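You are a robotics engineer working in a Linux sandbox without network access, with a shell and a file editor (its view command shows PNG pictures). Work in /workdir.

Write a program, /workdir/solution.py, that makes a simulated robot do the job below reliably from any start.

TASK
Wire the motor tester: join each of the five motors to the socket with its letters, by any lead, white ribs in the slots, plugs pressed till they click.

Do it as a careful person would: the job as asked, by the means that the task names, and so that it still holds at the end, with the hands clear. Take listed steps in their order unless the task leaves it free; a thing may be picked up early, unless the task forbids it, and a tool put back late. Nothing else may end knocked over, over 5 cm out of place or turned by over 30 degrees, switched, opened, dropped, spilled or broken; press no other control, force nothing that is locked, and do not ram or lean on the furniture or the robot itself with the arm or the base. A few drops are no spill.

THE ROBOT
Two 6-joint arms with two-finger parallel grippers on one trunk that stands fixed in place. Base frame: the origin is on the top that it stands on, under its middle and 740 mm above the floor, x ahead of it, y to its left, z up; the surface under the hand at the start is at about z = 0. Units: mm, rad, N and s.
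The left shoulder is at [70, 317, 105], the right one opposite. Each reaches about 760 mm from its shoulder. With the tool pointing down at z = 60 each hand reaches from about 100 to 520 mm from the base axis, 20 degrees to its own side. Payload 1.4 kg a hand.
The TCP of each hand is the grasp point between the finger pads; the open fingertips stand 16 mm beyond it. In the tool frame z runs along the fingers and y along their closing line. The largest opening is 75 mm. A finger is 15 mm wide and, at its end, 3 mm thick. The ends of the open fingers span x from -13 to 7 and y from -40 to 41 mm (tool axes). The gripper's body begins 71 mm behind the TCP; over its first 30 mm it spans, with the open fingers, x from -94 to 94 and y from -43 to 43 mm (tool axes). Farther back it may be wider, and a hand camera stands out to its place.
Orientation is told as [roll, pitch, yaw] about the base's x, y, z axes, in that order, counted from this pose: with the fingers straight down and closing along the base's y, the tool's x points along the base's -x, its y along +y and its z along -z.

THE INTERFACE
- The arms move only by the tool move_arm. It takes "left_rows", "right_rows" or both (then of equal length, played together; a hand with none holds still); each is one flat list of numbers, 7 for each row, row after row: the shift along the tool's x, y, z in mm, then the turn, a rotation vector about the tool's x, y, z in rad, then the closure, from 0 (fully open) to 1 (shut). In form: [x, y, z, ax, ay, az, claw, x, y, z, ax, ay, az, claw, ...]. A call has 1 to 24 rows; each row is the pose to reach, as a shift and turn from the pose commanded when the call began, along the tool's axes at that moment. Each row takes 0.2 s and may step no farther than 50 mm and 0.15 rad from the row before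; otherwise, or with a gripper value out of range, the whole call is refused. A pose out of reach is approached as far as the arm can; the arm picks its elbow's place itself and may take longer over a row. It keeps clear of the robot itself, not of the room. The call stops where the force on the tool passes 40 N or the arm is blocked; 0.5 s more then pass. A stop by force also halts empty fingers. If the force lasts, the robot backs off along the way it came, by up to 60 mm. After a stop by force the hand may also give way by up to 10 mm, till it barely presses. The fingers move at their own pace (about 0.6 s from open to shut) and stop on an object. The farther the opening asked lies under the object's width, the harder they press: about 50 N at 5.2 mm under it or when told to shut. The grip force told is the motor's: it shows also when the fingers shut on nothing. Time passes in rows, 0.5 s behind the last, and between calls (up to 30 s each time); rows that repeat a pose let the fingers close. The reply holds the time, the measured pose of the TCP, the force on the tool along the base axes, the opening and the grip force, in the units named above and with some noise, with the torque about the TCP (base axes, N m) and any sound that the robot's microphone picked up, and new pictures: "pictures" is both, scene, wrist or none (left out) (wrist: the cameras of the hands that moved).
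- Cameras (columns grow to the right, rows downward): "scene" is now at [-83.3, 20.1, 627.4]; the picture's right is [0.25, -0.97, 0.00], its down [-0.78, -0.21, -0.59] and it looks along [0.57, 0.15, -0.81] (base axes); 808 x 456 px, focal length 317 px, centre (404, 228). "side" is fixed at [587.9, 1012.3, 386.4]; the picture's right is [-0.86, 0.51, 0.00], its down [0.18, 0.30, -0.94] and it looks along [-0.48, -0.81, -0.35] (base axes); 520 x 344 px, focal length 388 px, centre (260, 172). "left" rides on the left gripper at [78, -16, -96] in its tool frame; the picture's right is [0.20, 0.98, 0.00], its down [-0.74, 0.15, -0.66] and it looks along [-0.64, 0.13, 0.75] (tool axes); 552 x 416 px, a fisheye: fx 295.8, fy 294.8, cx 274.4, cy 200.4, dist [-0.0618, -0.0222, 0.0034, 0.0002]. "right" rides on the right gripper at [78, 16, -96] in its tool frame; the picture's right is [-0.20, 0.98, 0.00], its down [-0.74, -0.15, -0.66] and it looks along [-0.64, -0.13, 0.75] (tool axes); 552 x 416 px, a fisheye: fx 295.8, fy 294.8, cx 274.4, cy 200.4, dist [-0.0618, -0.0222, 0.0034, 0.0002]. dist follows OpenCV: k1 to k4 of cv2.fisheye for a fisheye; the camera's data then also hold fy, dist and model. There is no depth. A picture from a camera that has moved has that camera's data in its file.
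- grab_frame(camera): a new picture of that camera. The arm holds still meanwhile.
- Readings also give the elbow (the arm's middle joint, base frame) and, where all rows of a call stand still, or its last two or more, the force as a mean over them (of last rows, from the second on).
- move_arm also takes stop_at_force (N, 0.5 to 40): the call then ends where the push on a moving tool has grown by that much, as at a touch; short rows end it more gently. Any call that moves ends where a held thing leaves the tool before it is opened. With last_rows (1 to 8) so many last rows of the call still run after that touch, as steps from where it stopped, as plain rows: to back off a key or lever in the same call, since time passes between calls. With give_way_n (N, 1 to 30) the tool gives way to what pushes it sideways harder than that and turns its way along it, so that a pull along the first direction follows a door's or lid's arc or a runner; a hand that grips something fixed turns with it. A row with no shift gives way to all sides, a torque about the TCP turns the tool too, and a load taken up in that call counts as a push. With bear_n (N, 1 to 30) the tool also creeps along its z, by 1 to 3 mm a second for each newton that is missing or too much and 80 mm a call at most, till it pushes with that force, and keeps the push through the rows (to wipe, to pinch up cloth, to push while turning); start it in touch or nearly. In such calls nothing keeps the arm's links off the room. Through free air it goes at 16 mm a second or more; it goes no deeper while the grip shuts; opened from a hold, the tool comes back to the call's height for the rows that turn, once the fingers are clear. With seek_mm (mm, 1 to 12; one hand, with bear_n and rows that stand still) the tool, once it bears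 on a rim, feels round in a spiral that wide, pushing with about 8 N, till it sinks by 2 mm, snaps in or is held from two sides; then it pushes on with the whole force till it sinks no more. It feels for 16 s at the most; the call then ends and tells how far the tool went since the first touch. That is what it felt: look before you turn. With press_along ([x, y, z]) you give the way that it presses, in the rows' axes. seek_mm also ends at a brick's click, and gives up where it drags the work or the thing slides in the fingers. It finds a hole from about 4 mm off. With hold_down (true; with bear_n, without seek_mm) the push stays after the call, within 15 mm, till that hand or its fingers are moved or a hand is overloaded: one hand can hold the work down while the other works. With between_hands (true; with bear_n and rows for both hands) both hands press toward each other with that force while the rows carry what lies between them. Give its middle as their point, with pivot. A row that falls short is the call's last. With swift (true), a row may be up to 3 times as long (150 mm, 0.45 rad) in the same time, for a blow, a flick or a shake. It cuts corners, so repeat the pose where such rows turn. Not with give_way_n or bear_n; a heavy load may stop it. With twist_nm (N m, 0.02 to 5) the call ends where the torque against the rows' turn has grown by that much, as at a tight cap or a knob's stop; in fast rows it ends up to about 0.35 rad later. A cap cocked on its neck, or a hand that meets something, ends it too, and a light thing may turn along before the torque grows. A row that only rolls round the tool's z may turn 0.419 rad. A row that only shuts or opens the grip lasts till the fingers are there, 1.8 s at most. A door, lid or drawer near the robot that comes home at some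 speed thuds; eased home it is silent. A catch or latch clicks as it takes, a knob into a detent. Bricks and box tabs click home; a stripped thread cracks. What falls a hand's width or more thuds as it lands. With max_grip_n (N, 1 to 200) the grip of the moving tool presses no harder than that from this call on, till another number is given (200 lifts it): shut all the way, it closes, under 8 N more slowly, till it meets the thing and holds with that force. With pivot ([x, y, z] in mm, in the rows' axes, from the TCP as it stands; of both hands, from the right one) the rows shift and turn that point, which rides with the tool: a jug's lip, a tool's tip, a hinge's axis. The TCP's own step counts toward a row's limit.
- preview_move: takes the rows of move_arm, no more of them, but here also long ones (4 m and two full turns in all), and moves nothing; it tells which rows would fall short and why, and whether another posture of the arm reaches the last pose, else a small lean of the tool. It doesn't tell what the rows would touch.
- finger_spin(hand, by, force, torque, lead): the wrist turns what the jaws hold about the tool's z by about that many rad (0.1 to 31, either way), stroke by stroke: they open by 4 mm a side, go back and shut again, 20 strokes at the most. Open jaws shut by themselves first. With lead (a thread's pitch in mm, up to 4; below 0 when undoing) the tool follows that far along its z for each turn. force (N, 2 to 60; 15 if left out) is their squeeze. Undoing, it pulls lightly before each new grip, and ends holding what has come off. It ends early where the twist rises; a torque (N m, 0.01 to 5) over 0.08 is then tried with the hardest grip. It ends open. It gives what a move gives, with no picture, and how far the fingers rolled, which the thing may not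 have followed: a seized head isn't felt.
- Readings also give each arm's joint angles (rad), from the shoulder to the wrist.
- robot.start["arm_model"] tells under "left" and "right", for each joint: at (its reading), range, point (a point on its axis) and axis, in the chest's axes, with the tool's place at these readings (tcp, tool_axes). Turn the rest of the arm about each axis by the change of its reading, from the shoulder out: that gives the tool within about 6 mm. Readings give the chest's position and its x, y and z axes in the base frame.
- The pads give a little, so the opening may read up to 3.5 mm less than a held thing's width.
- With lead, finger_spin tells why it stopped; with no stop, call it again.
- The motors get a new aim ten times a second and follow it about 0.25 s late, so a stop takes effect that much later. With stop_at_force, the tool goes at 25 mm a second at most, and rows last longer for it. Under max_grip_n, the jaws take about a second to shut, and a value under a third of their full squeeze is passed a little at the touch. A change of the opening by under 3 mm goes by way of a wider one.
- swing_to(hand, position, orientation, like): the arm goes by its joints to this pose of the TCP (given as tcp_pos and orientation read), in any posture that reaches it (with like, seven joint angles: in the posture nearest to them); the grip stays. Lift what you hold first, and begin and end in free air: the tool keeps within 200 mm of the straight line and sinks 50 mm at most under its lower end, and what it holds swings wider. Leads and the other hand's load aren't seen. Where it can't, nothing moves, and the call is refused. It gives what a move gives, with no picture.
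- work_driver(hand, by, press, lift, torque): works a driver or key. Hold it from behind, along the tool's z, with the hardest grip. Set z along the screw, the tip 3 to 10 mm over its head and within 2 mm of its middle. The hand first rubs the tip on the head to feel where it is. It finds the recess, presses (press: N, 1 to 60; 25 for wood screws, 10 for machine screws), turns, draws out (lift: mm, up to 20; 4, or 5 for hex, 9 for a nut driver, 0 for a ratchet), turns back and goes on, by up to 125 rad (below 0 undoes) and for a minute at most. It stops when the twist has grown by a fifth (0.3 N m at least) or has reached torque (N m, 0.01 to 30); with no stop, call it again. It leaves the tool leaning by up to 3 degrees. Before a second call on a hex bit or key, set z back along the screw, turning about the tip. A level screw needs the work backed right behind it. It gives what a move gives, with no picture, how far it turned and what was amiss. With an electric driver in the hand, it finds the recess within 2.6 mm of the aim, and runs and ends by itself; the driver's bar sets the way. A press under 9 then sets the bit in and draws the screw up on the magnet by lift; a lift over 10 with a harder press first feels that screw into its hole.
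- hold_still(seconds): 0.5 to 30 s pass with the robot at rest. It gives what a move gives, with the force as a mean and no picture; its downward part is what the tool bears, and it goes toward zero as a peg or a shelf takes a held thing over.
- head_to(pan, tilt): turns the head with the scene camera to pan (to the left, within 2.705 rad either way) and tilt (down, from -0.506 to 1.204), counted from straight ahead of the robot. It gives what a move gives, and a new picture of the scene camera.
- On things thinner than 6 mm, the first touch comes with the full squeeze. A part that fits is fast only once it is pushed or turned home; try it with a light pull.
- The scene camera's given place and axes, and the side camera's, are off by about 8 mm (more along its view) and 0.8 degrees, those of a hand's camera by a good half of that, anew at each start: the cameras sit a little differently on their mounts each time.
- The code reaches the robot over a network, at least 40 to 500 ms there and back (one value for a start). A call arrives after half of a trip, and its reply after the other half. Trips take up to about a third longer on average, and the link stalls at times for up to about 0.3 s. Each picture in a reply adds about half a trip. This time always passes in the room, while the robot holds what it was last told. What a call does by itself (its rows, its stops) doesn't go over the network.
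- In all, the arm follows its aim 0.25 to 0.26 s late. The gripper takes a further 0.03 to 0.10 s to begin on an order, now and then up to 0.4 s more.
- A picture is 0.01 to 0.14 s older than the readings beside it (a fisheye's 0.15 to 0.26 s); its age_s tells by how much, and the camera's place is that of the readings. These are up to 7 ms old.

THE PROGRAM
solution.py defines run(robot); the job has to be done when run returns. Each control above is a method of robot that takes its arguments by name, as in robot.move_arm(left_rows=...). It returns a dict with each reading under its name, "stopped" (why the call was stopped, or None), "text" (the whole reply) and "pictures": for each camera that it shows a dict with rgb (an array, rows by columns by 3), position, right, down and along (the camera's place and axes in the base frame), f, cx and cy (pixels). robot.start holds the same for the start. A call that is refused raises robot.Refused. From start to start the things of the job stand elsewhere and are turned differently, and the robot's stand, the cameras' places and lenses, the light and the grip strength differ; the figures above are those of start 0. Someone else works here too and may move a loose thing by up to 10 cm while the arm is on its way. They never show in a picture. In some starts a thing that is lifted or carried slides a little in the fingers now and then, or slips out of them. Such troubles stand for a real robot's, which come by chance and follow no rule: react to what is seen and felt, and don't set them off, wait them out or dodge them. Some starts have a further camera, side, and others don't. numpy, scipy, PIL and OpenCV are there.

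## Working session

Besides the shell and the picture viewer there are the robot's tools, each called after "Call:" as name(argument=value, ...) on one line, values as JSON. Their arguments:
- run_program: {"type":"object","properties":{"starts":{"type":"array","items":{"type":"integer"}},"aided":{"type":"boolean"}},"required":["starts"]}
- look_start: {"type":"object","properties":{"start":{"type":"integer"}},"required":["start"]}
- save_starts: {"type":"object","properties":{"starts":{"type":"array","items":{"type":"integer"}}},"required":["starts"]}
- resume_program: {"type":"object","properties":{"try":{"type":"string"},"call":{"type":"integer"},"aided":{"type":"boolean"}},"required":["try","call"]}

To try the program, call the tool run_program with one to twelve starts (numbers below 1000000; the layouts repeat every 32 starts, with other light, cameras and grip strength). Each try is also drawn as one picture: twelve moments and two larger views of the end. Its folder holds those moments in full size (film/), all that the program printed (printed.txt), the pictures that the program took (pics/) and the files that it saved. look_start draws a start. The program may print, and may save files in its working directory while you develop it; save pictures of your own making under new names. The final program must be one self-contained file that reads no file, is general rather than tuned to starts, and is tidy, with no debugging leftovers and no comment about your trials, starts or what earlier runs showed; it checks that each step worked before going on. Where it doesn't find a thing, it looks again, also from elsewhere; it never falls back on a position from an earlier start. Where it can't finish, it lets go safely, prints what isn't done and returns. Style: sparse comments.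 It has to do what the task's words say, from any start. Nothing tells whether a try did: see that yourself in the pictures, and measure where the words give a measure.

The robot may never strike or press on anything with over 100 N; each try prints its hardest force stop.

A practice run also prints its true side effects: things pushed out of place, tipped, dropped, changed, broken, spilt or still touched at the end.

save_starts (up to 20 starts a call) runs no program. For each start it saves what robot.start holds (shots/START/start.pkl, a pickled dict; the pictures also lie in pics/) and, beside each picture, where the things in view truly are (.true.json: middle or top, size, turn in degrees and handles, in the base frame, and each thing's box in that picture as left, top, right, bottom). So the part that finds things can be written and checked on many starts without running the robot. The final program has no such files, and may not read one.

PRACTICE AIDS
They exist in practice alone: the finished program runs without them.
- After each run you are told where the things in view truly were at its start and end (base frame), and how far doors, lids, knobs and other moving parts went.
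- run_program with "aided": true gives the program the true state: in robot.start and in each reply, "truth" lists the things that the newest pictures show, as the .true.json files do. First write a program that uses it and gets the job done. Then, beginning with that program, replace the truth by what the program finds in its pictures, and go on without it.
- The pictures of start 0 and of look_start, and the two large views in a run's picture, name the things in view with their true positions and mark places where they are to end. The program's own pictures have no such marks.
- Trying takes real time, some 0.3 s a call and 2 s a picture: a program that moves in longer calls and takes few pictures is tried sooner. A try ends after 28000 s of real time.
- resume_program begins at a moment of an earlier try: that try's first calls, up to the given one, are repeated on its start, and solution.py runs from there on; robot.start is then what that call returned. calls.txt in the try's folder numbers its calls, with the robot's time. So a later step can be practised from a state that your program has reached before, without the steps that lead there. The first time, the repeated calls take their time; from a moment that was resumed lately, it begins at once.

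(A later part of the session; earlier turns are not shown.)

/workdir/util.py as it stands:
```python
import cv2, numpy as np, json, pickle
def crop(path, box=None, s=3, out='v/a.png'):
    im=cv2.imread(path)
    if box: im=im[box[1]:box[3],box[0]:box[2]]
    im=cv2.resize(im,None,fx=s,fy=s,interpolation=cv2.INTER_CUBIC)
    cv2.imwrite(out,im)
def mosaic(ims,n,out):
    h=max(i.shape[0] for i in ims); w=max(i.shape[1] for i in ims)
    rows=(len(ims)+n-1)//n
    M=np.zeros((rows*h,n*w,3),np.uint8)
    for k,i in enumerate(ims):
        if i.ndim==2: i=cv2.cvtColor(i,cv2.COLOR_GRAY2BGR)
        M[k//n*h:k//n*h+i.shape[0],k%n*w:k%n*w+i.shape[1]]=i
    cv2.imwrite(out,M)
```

View /workdir/v/a.png

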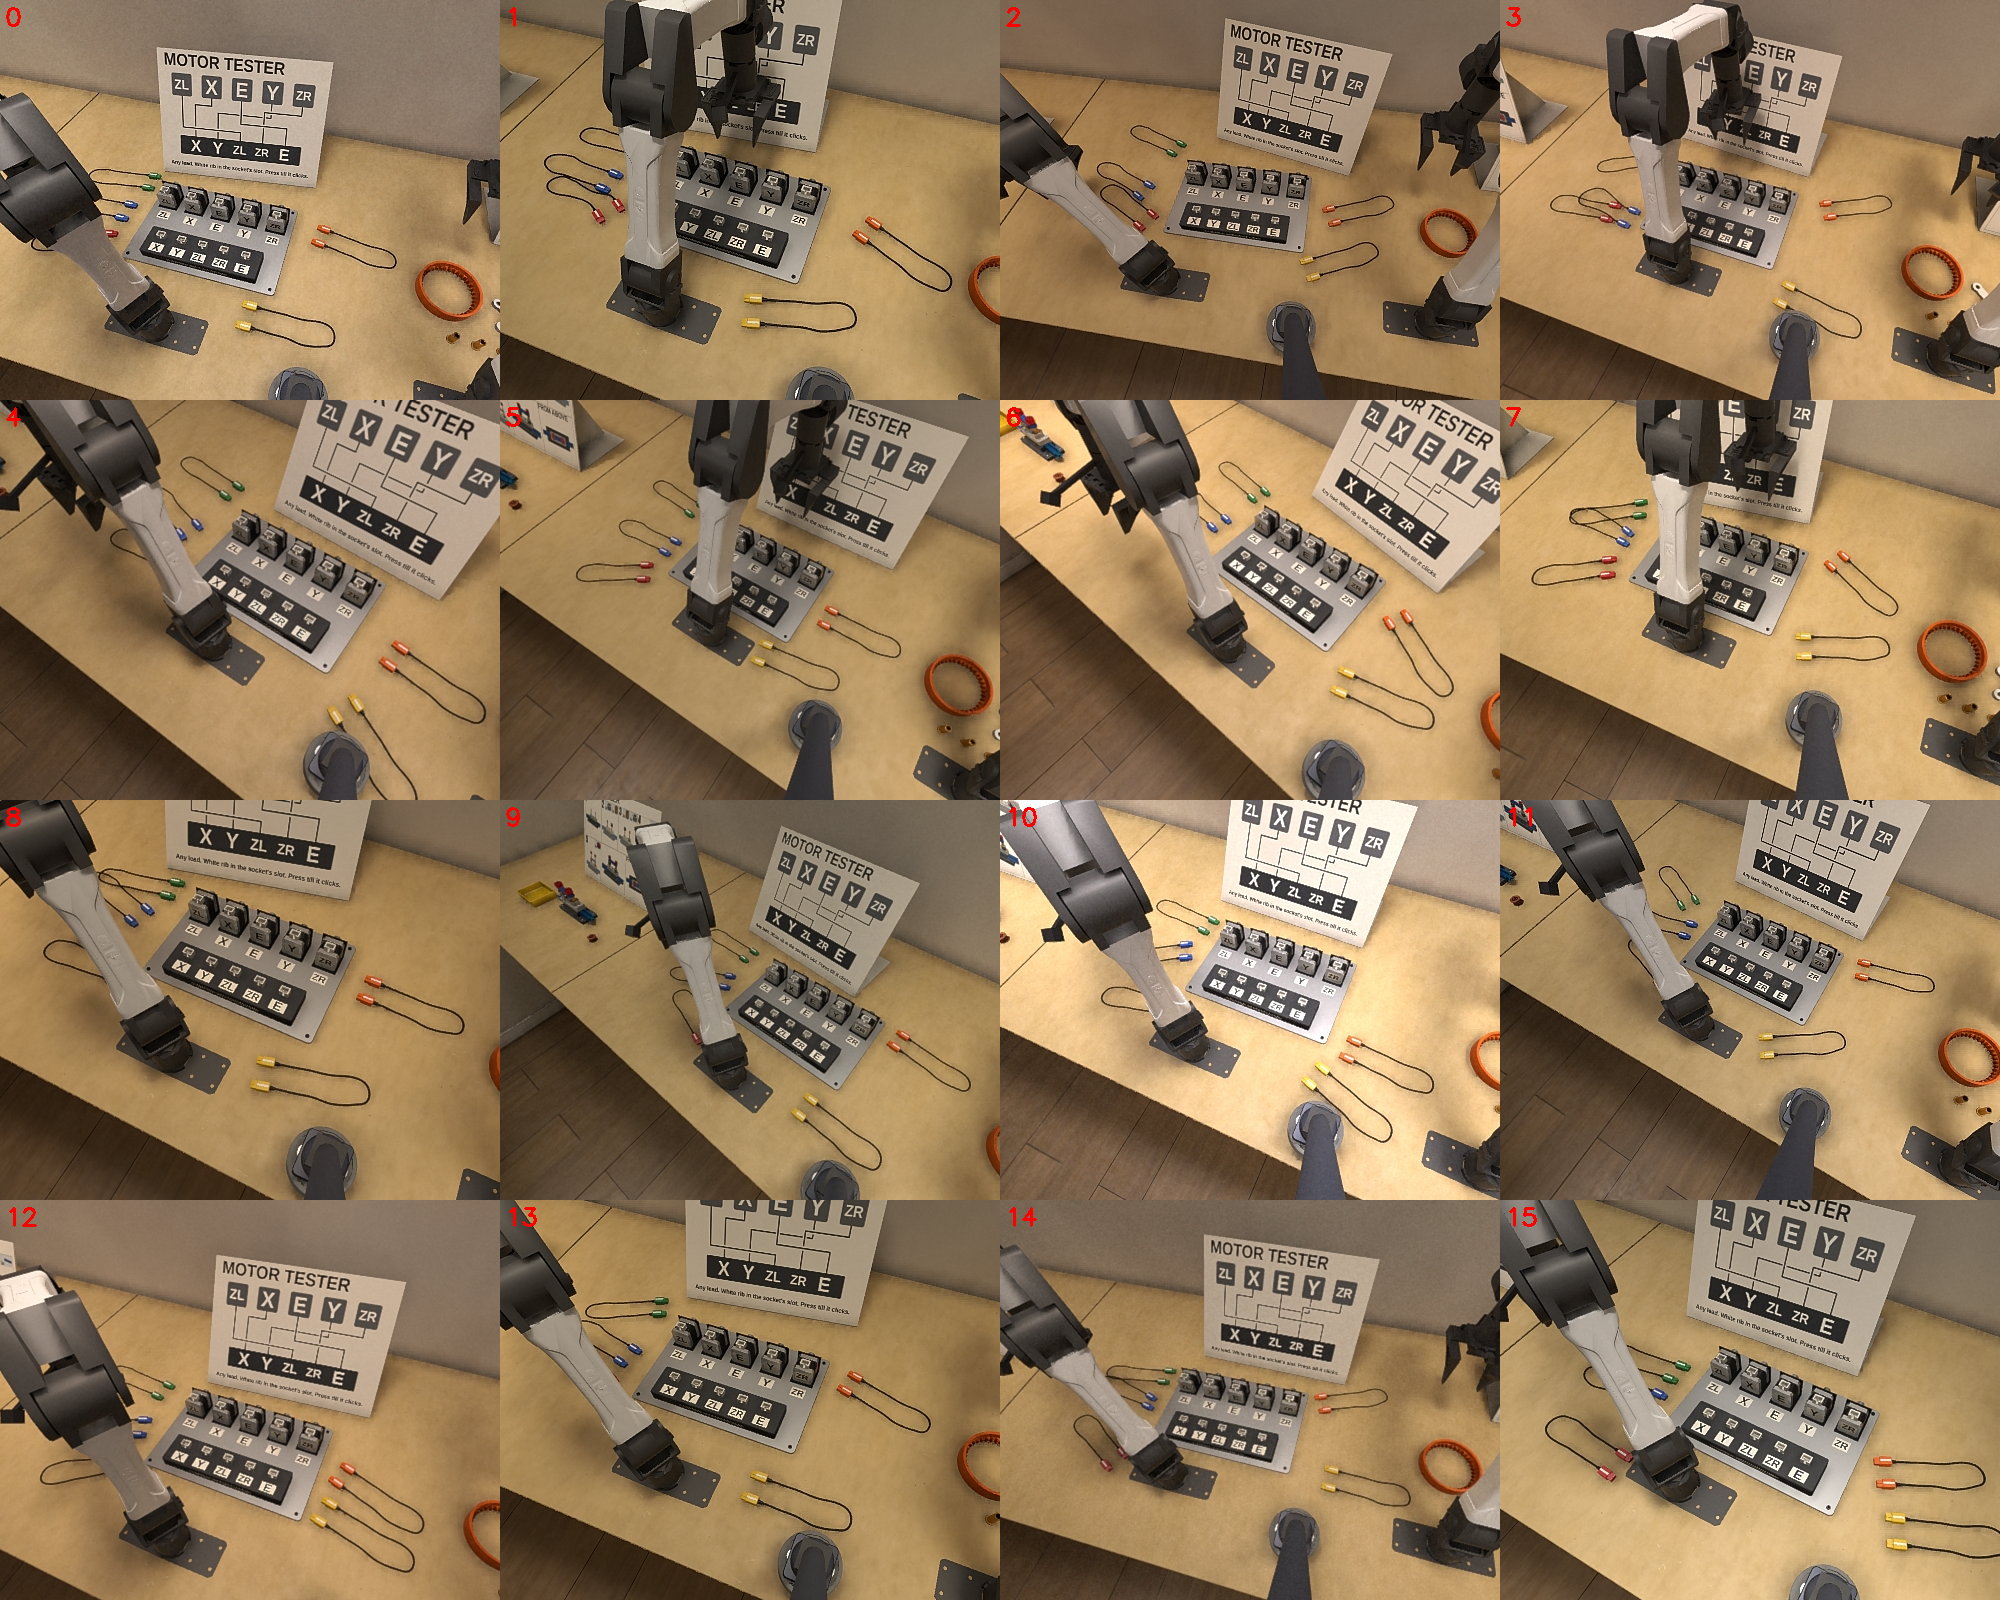

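```bash
cd /workdir; python3 -c "
from util import *
ims=[]
for s in range(16,32):
    im=cv2.imread(f'shots/{s}/pics/000_scene.png')[0:400,130:630].copy()
    cv2.putText(im,str(s),(5,25),0,0.8,(0,0,255),2)
    ims.append(im)
mosaic(ims,4,'v/a.png')
for s in range(32):
    d=pickle.load(open(f'shots/{s}/start.pkl','rb'))
    T={}
    for c in ['scene','left','right','side']:
        try: t=json.load(open(f'shots/{s}/pics/000_{c}.true.json'))
        except: continue
        for th in t['things']:
            if 'plug' in th['name'] and 'plugged' not in th['name']: T[(th['name'][0],tuple(int(x) for x in th['centre']))]=int(th['yaw'])
    print(s,[int(x) for x in d['left_tcp_pos']],' '.join(f'{k[0]}{k[1][0]},{k[1][1]},{k[1][2]}/{v}' for k,v in sorted(T.items())))
"
```

```text
0 [161, 542, 125] b278,503,6/0 b322,503,6/0 g386,489,6/5 g430,493,6/5 o336,24,6/172 o380,18,6/172 r186,494,6/14 r229,504,6/14 y103,132,6/-179 y147,132,6/-179
1 [397, 295, 108] b251,550,6/-5 b294,546,6/-5 g360,523,6/-2 g404,522,6/-2 o317,5,6/158 o358,-12,6/158 r185,516,6/-32 r223,493,6/-32 y85,144,6/-164 y127,156,6/-164
2 [190, 628, 80] b275,450,6/-28 b315,434,6/-22 g438,411,6/-22 g478,395,6/-22 o276,-81,6/-155 o316,-62,6/-155 r187,412,6/-29 r225,391,6/-29 y122,-38,6/-154 y161,-19,6/-154
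3 [396, 295, 121] b127,489,6/-4 b171,486,6/-4 g339,509,6/28 g378,529,6/28 o317,-7,6/-152 o356,14,6/-152 r126,540,6/6 r170,544,6/6 y62,49,6/172 y105,43,6/172
4 [85, 639, 126] b228,532,6/-17 b270,520,6/-17 g379,525,6/-9 g423,518,6/-9 o210,9,6/175 o254,5,6/175 r140,487,6/5 r183,491,6/5 y74,42,6/154 y113,22,6/154
5 [396, 295, 121] b179,548,6/2 b223,549,6/2 g323,582,6/-10 g366,575,6/-10 o216,92,6/-177 o260,94,6/-177 r85,536,6/32 r122,560,6/32 y58,172,6/-171 y101,179,6/-171
6 [86, 640, 130] b273,566,6/-9 b317,559,6/-9 g419,561,6/-12 g462,552,6/-12 o324,79,6/152 o363,59,6/153 r159,557,6/-18 r201,544,6/-18 y127,74,6/-165 y170,85,6/-165
7 [397, 295, 114] b219,570,6/-6 b251,576,7/-16 g309,580,6/30 g348,601,6/33 o349,81,6/153 o388,61,6/153 r125,548,6/30 r163,570,6/30 y114,59,6/-158 y155,76,6/-158
8 [189, 627, 119] b278,539,6/-17 b320,526,6/-18 g373,510,6/8 g416,512,6/10 o309,35,6/180 o353,34,6/180 r138,480,6/2 r182,482,6/2 y73,136,6/-166 y116,147,6/-166
9 [190, 627, 114] b244,501,6/23 b285,518,6/23 g362,534,6/-5 g406,530,6/-5 o364,45,6/176 o408,42,6/176 r77,436,6/-19 r118,421,6/-19 y83,127,6/179 y127,126,6/179
10 [161, 540, 127] b266,445,6/29 b304,467,6/29 g362,448,6/-8 g406,442,6/-8 o169,-11,6/176 o213,-14,6/176 r106,396,6/11 r149,404,6/11 y85,42,6/161 y126,28,6/161
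11 [189, 628, 118] b260,489,6/10 b303,496,6/10 g343,561,6/-29 g382,539,6/-29 o372,25,6/-166 o415,36,6/-166 r102,451,6/-22 r143,434,6/-22 y76,129,6/-146 y113,153,6/-146
12 [162, 541, 128] b241,501,6/18 b283,515,6/18 g360,531,6/-8 g403,524,6/-8 o288,49,6/162 o329,36,6/162 r153,472,6/32 r190,496,6/32 y195,58,6/167 y238,49,6/167
13 [189, 627, 116] b251,518,6/-14 b293,507,6/-14 g408,512,6/23 g449,529,6/23 o355,41,6/165 o397,29,6/165 r166,527,6/-21 r207,511,6/-21 y71,134,6/-180 y115,134,6/-180
14 [190, 627, 112] b219,445,6/-11 b249,450,6/-18 g306,442,6/9 g348,441,6/9 o325,-11,6/-156 o365,7,6/-156 r41,461,6/-28 r80,440,6/-28 y122,-53,6/180 y166,-53,6/180
15 [189, 628, 118] b157,447,6/-4 b198,447,6/-1 g240,452,6/5 g281,449,6/5 o229,-19,6/-153 o268,1,6/-153 r13,424,6/-5 r57,420,6/-5 y137,-70,6/-158 y178,-53,6/-158
16 [189, 628, 115] b276,508,6/-13 b320,496,6/-18 g364,506,7/19 g413,531,6/21 o281,27,6/179 o325,26,6/179 r182,482,6/5 r225,486,6/5 y104,114,6/-141 y138,142,6/-141
17 [190, 628, 118] b274,528,6/18 b315,542,6/18 g388,505,6/8 g431,511,6/8 o321,4,6/-141 o355,32,6/-141 r75,462,6/-33 r112,438,6/-33 y60,135,6/-173 y103,140,6/-173
18 [189, 628, 118] b258,515,6/24 b292,524,6/19 g415,525,6/-17 g457,512,6/-17 o270,-7,6/-151 o308,15,6/-151 r167,524,6/-6 r211,519,6/-3 y79,66,6/-177 y123,69,6/-177
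19 [158, 535, 134] b278,488,6/-5 b322,485,6/-5 g360,512,6/-20 g401,497,6/-20 o338,40,6/149 o376,17,6/149 r184,549,6/-20 r226,534,6/-20 y65,122,6/-172 y109,129,6/-172
20 [190, 628, 118] b269,543,6/22 b317,557,7/23 g288,494,6/4 g333,483,6/-3 o244,44,6/142 o279,17,6/142 r174,511,6/36 r209,537,6/36 y80,97,6/-174 y124,102,6/-174
21 [394, 295, 121] b211,537,6/1 b255,537,6/1 g454,498,6/3 g498,501,6/3 o174,39,6/-173 o218,44,6/-173 r134,499,6/26 r173,518,6/26 y64,113,6/-172 y108,119,6/-172
22 [189, 628, 118] b263,497,6/8 b307,503,6/8 g457,496,6/2 g501,498,6/2 o292,13,6/170 o335,6,6/170 r81,427,6/36 r116,452,6/36 y166,47,6/165 y208,36,6/165
23 [189, 628, 116] b248,518,6/8 b291,524,6/8 g405,529,6/-25 g445,511,6/-25 o275,53,6/176 o319,51,6/176 r101,474,6/18 r142,487,6/18 y141,27,6/176 y185,23,6/176
24 [189, 628, 112] b227,497,6/15 b269,509,6/15 g352,551,6/-16 g394,538,6/-16 o330,30,6/-170 o373,38,6/-170 r104,422,6/29 r143,443,6/29 y131,83,6/155 y171,64,6/155
25 [189, 628, 120] b271,517,6/-5 b315,513,6/-5 g392,493,6/18 g433,507,6/18 o312,2,6/178 o356,1,6/178 r181,541,6/1 r225,542,6/1 y57,84,6/173 y101,79,6/173
26 [161, 541, 127] b206,449,6/-11 b248,436,6/-12 g354,500,6/-12 g397,491,6/-12 o228,7,6/179 o272,7,6/179 r192,507,6/-3 r236,503,6/-2 y100,100,6/-150 y139,122,6/-150
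27 [190, 628, 116] b261,505,6/-6 b305,500,6/-6 g419,517,6/23 g460,534,6/23 o373,44,6/157 o413,27,6/157 r158,505,6/-14 r200,494,6/-14 y79,88,6/-173 y122,93,6/-173
28 [190, 627, 118] b262,446,6/-5 b306,442,6/-3 g369,477,6/25 g411,492,6/24 o257,-17,6/150 o295,-39,6/150 r122,464,6/15 r164,475,6/15 y102,-10,6/-173 y146,-4,6/-173
29 [190, 627, 119] b252,497,6/33 b289,522,6/33 g355,511,6/-14 g397,500,6/-14 o353,22,6/168 o396,13,6/168 r109,394,6/0 r153,394,6/0 y90,121,6/-169 y133,130,6/-169
30 [396, 295, 120] b218,539,6/22 b258,556,6/22 g324,545,6/-8 g367,539,6/-8 o319,69,6/169 o363,61,6/169 r98,477,6/-6 r142,472,6/-6 y145,107,6/152 y184,86,6/153
31 [189, 628, 119] b241,497,6/25 b281,514,6/26 g392,489,6/17 g434,502,6/17 o368,13,6/-159 o409,29,6/-159 r99,450,6/-30 r139,426,6/-29 y134,56,6/152 y173,35,6/152
```

View /workdir/v/a.png

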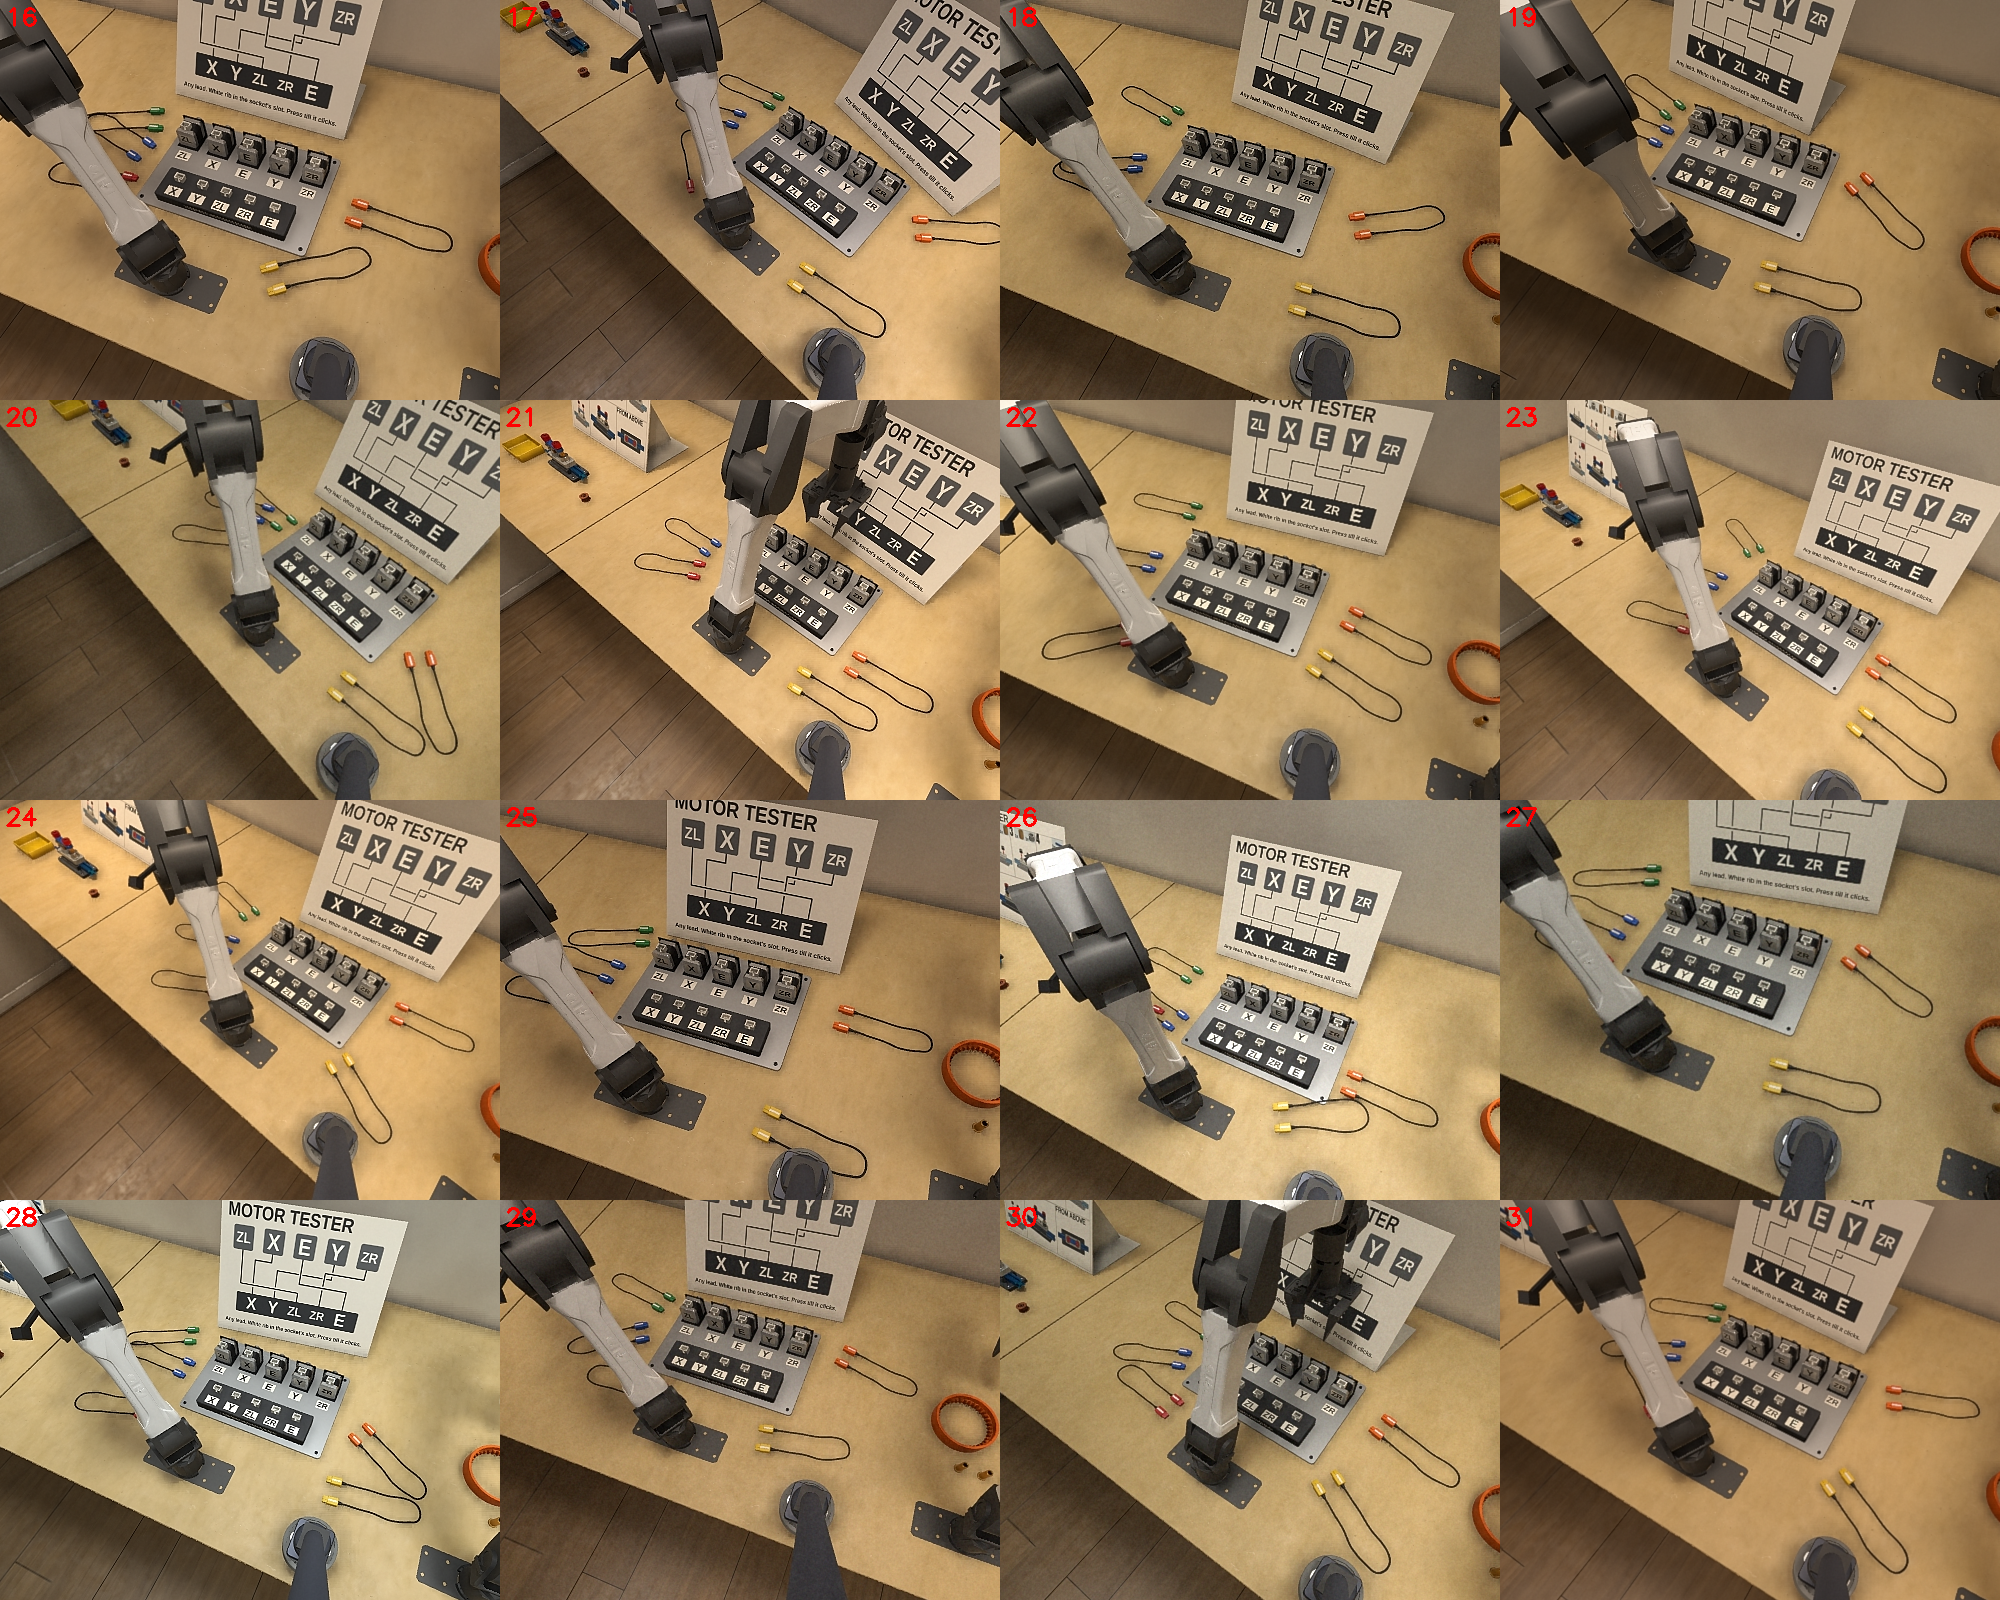

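```bash
cd /workdir; mkdir -p src; cat > src/base0.py <<'E'
import numpy as np, cv2, pickle, time
from scipy.spatial.transform import Rotation as Rot
R0=np.diag([-1.,1,-1])
def rpy2R(o): return Rot.from_euler('xyz',o).as_matrix()@R0
def R2rpy(R): return Rot.from_matrix(R@R0.T).as_euler('xyz')
def rv(v): return Rot.from_rotvec(v).as_matrix()
def lg(R): return Rot.from_matrix(R).as_rotvec()
class Arm:
    def __init__(s,robot,side):
        s.r=robot; s.side=side; s.take(robot.start); s.cp=s.p.copy(); s.cR=s.R.copy(); s.claw=0.0; s.log=[]
    def take(s,r):
        s.last=r; s.p=np.array(r[s.side+'_tcp_pos'],float); s.R=rpy2R(r[s.side+'_orientation']); s.q=np.array(r[s.side+'_joint angles'])
        s.F=np.array(r[s.side+'_contact_force']); s.w=r[s.side+'_grip_width']
    def goto(s,p,R,claw=None,step=30,astep=0.12,hold=0,**kw):
        if claw is not None: s.claw=claw
        p=np.array(p,float)
        d=p-s.cp; w=lg(s.cR.T@R)
        n=max(1,int(np.ceil(max(np.linalg.norm(d)/step,np.linalg.norm(w)/astep))))
        P=[(s.cp+d*k/n,s.cR@rv(w*k/n)) for k in range(1,n+1)]
        P+=[P[-1]]*hold
        while P:
            ch,P=P[:24],P[24:]
            rows=[]
            for pp,RR in ch: rows+=list(s.cR.T@(pp-s.cp))+list(lg(s.cR.T@RR))+[s.claw]
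            k=dict(kw)
            if P: k.pop('pictures',None)
            r=s.r.move_arm(**{s.side+'_rows':[float(x) for x in rows]},**k)
            s.take(r); s.cp,s.cR=ch[-1]
            if r['stopped']:
                print('STOP',r['stopped']); s.cp=s.p.copy(); s.cR=s.R.copy(); break
        return r
    def show(s,t=''):
        print(t,'p',s.p.round(1),'err',(s.p-s.cp).round(1),'aerr',np.degrees(lg(s.R@s.cR.T)).round(1),'q',s.q.round(2),'F',s.F,'w',s.w)
E
cat src/base0.py > solution.py; cat >> solution.py <<'E'
def run(robot):
    L=Arm(robot,'left')
    L.goto([200,500,170],rpy2R([0,0,0]))
    for p,o in [([300,330,150],[0,0,0]),([260,330,70],[0,0,0]),([250,250,65],[0,0,0]),([260,300,110],[0,0,0]),([350,300,100],[0,0,0]),([350,220,100],[0,0,0]),([330,270,130],[0,0.4,0]),([310,270,100],[0,0.5,0]),([230,270,100],[0,0.5,0]),([300,280,130],[0,0,1.3]),([300,280,130],[0,0,-1.3])]:
        r=L.goto(p,rpy2R(o),hold=2,pictures='wrist'); L.show()
    print(r['text'])
    L.goto([330,600,150],rpy2R([0,0,0]))
    for p,o in [([430,720,150],[0,0,1.03]),([430,720,150],[0,0,-0.54])]:
        r=L.goto(p,rpy2R(o),hold=2,pictures='both'); L.show()
        r=robot.grab_frame(camera='side')
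    print(r.keys()); print(r['text'])
E
```

```text
(no output)
```

Call:
run_program(starts=[0], aided=true)

```text
start 0: the program ran to its end; ended at 36 s after 17 calls; force stops 0; side effects: none; picture: runs/004_start0/film.png
truly, at the start (base frame, mm): red-plugged lead middle [182.0, 601.0, 3.0]; red lead plug middle [186.0, 494.0, 6.0], turned 14.0 degrees; red lead plug middle [229.0, 504.0, 6.0], turned 14.0 degrees; blue-plugged lead middle [299.0, 609.0, 3.0]; blue lead plug middle [278.0, 503.0, 6.0], turned 0.0 degrees; blue lead plug middle [322.0, 503.0, 6.0], turned 0.0 degrees; green-plugged lead middle [399.0, 597.0, 3.0]; green lead plug middle [386.0, 489.0, 6.0], turned 5.0 degrees; green lead plug middle [430.0, 493.0, 6.0], turned 5.0 degrees; yellow-plugged lead middle [126.0, 26.0, 3.0]; yellow lead plug middle [103.0, 132.0, 6.0], turned -179.0 degrees; yellow lead plug middle [147.0, 132.0, 6.0], turned -179.0 degrees; orange-plugged lead middle [343.0, -84.0, 3.0]; orange lead plug middle [336.0, 24.0, 6.0], turned 172.0 degrees; orange lead plug middle [380.0, 18.0, 6.0], turned 172.0 degrees; ring gear middle [290.0, -265.0, 14.0], turned -90.0 degrees
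truly, at the end (base frame, mm): red-plugged lead middle [182.0, 601.0, 3.0]; red lead plug middle [186.0, 494.0, 6.0], turned 14.0 degrees; red lead plug middle [229.0, 504.0, 6.0], turned 14.0 degrees; blue-plugged lead middle [299.0, 609.0, 3.0]; blue lead plug middle [278.0, 503.0, 6.0], turned 0.0 degrees; blue lead plug middle [322.0, 503.0, 6.0], turned 0.0 degrees; green-plugged lead middle [399.0, 597.0, 3.0]; green lead plug middle [386.0, 489.0, 6.0], turned 5.0 degrees; green lead plug middle [430.0, 493.0, 6.0], turned 5.0 degrees; yellow-plugged lead middle [126.0, 26.0, 3.0]; yellow lead plug middle [103.0, 132.0, 6.0], turned -179.0 degrees; yellow lead plug middle [147.0, 132.0, 6.0], turned -179.0 degrees; orange-plugged lead middle [343.0, -84.0, 3.0]; orange lead plug middle [336.0, 24.0, 6.0], turned 172.0 degrees; orange lead plug middle [380.0, 18.0, 6.0], turned 172.0 degrees; ring gear middle [290.0, -265.0, 14.0], turned -90.0 degrees
2.11  1.1   1.56 -0.12] F [ 3.1 -0.2  0.9] w 75.0
 p [250.5 249.2  67. ] err [ 0.5 -0.8  2. ] aerr [-0.5  0.2  0. ] q [ 0.21 -0.09  0.    2.15  1.09  1.56  0.21] F [2.2 0.6 0.9] w 75.0
 p [257.5 298.8 108.3] err [-2.5 -1.2 -1.7] aerr [-0.3  0.4  0.2] q [ 0.   -0.11  0.    1.99  1.26  1.57  0.  ] F [ 0.4  0.2 -1.6] w 75.0
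 p [345.2 299.  101.3] err [-4.8 -1.   1.3] aerr [-0.3  0.3  0.1] q [0.   0.23 0.   1.67 1.25 1.57 0.  ] F [-3.9 -0.1 -1.2] w 75.0
 p [346.6 220.7  99.1] err [-3.4  0.7 -0.9] aerr [-0.5  0.4 -0.2] q [0.23 0.27 0.   1.62 1.25 1.56 0.23] F [-3.3  0.9 -2.1] w 75.0
 p [336.  248.3 116.2] err [  6.  -21.7 -13.8] aerr [  0.2 -10.    0.2] q [0.14 0.4  0.   1.43 1.53 1.54 0.14] F [-3.7  0.7 -1.7] w 75.0
 p [324.9 248.7  87.6] err [ 14.9 -21.3 -12.4] aerr [  0.5 -10.5  -0. ] q [0.14 0.46 0.   1.51 1.49 1.53 0.14] F [1.1 0.  1.4] w 75.0
 p [245.3 250.5  69.6] err [ 15.3 -19.5 -30.4] aerr [ 0.4 -9.5 -0.1] q [0.18 0.2  0.   1.95 1.33 1.52 0.17] F [2.5 0.8 0.8] w 75.0
 p [309.2 258.  111.8] err [  9.2 -22.  -18.2] aerr [-0.3 -9.5 -0.3] q [-0.   -0.19  0.    2.06  1.11  1.56  1.29] F [ 2.8 -0.2  1.1] w 75.0
 p [310.  258.3 111. ] err [ 10.  -21.7 -19. ] aerr [-0.4 -9.7  0.6] q [ 0.34 -0.13  0.    2.01  1.1   1.62 -0.95] F [ 2.4 -0.2  0.6] w 75.0
clock: 27.0
left_tcp_pos: [310.0, 258.3, 111.0]
left_orientation: [0.161, -0.052, -1.293]
left_contact_force: [2.4, -0.2, 0.6]
left_mean force: [2.98, -0.65, 1.18]
left_torque: [-0.05, 0.01, 0.0]
left_grip_width: 75.0
left_finger_force: 0.0
left_joint angles: [0.34, -0.134, 0.0, 2.011, 1.103, 1.621, -0.953]
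left_elbow: [46.1, 304.9, 367.1]
right_tcp_pos: [397.1, -295.5, 128.3]
right_orientation: [0.007, 0.019, 0.0]
right_contact_force: [0.2, -0.4, -0.1]
right_mean force: [0.09, 0.14, -0.02]
right_torque: [0.02, 0.01, 0.0]
right_grip_width: 75.0
right_finger_force: 0.1
right_joint angles: [0.009, 0.449, 0.0, 1.264, 1.449, 1.564, 0.009]
right_elbow: [195.0, -299.1, 342.9]
left joints allow a turn about the tool's z of: [1.047, -3.316]
chest position: [-0.0, 0.0, 105.0]
chest axes: [[1.0, 0.0, 0.0], [0.0, 1.0, 0.0], [0.0, 0.0, 1.0]]
head pan, tilt: [0.257, 0.942]
 p [356.8 605.4 140.2] err [ -73.2 -114.6   -9.8] aerr [  4.5  -9.3 -45.3] q [-0.79  0.71  0.    0.78  1.52  1.45 -0.55] F [-5.1 -5.2 -4.1] w 75.0
 p [360.3 605.4 134.5] err [ -69.7 -114.6  -15.5] aerr [  3.4  -8.9 -43.8] q [-0.75  0.42  0.    1.28  1.32  1.46 -2.05] F [2.7 2.9 1.3] w 75.0
dict_keys(['stopped', 'text', 'taken', 'truth', 'pictures'])
taken
```

```bash
cd /workdir; ls runs/004_start0 runs/004_start0/pics runs/004_start0/film | grep -v json | tr '\n' ' '; cut -c1-300 runs/004_start0/calls.txt | head -12; python3 -c "
from util import *
import glob
fs=sorted(glob.glob('runs/004_start0/pics/*left.png'))
mosaic([cv2.imread(f) for f in fs[1:13]],3,'v/a.png')
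"
```

```text
runs/004_start0: calls.txt film film.png pics printed.txt solution.py  runs/004_start0/film: 00_0s.png 01_6s.png 02_6s.png 03_11s.png 04_18s.png 05_18s.png 06_27s.png 07_27s.png 08_31s.png 09_36s.png 10_36s.png 11_36s.png  runs/004_start0/pics: 000_left.png 000_right.png 000_scene.png 000_side.png 002_left.png 003_left.png 005_left.png 006_left.png 007_left.png 009_left.png 010_left.png 011_left.png 012_left.png 014_left.png 015_left.png 018_left.png 018_scene.png 019_side.png 020_left.png 020_scene.png 021_side.png 1 1.3 s move_arm
2 3.8 s move_arm
3 5.6 s move_arm
4 7.4 s move_arm
5 9.2 s move_arm
6 11.2 s move_arm
7 13.0 s move_arm
8 14.4 s move_arm
9 16.0 s move_arm
10 17.8 s move_arm
11 21.4 s move_arm
12 27.0 s move_arm
```

View /workdir/v/a.png

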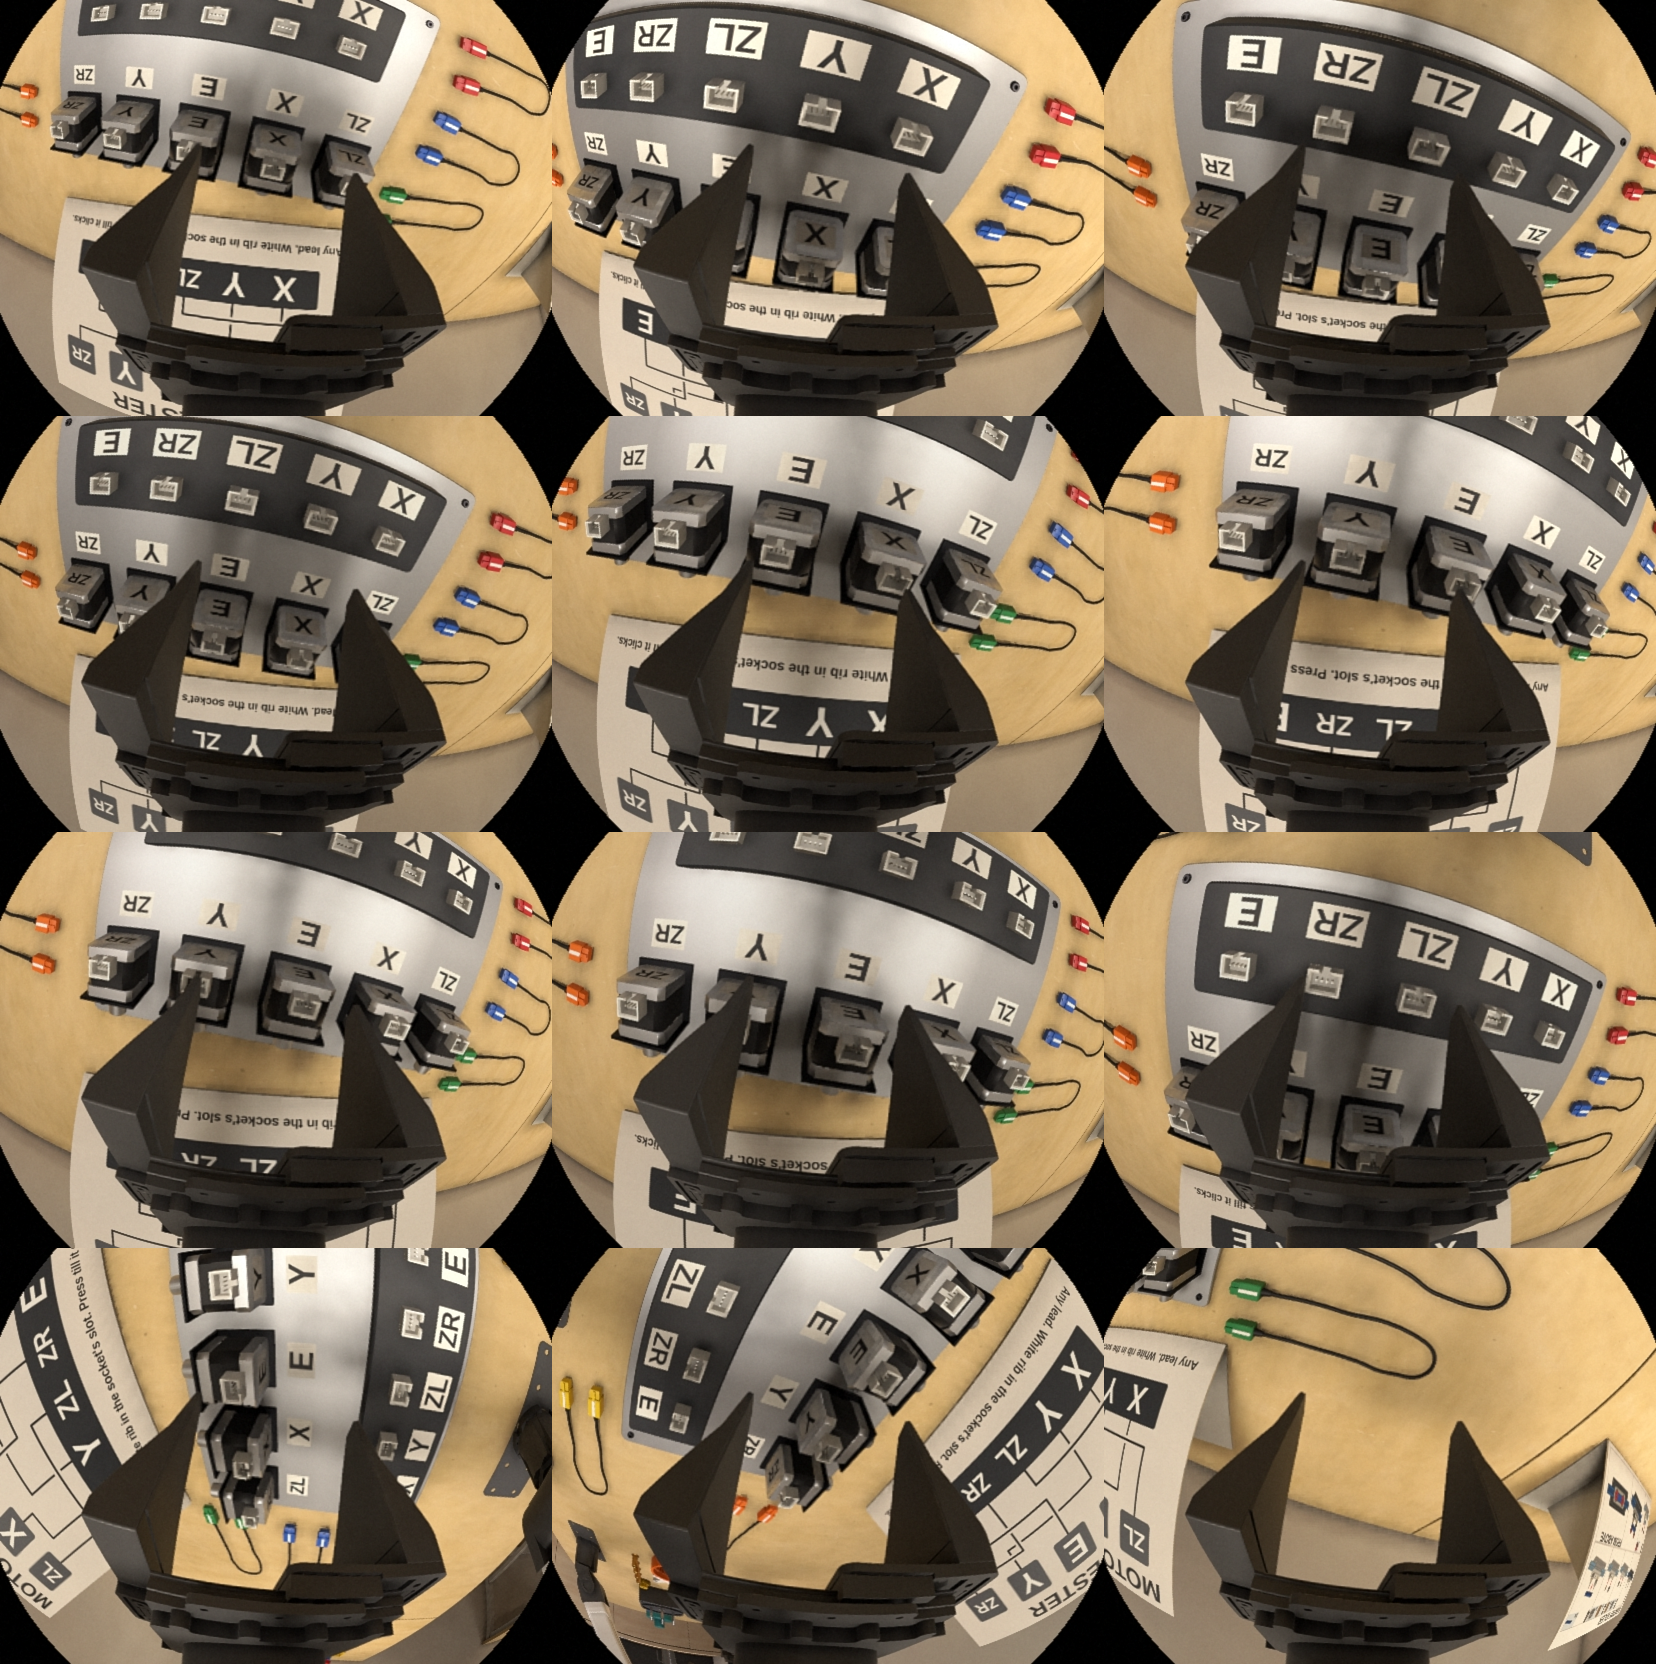

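```bash
cd /workdir; python3 -c "
from util import *
P='runs/004_start0/pics/'
def c(f,b,s): 
    im=cv2.imread(P+f)[b[1]:b[3],b[0]:b[2]]; return cv2.resize(im,None,fx=s,fy=s,interpolation=cv2.INTER_CUBIC)
mosaic([c('003_left.png',(130,20,330,150),4),c('007_left.png',(90,70,290,200),4),c('014_left.png',(160,0,360,130),4),c('012_left.png',(100,60,300,190),4)],2,'v/a.png')
mosaic([cv2.resize(cv2.imread(P+f),None,fx=1.6,fy=1.6) for f in ['019_side.png','021_side.png']],2,'v/b.png')
"
```

```text
(no output)
```

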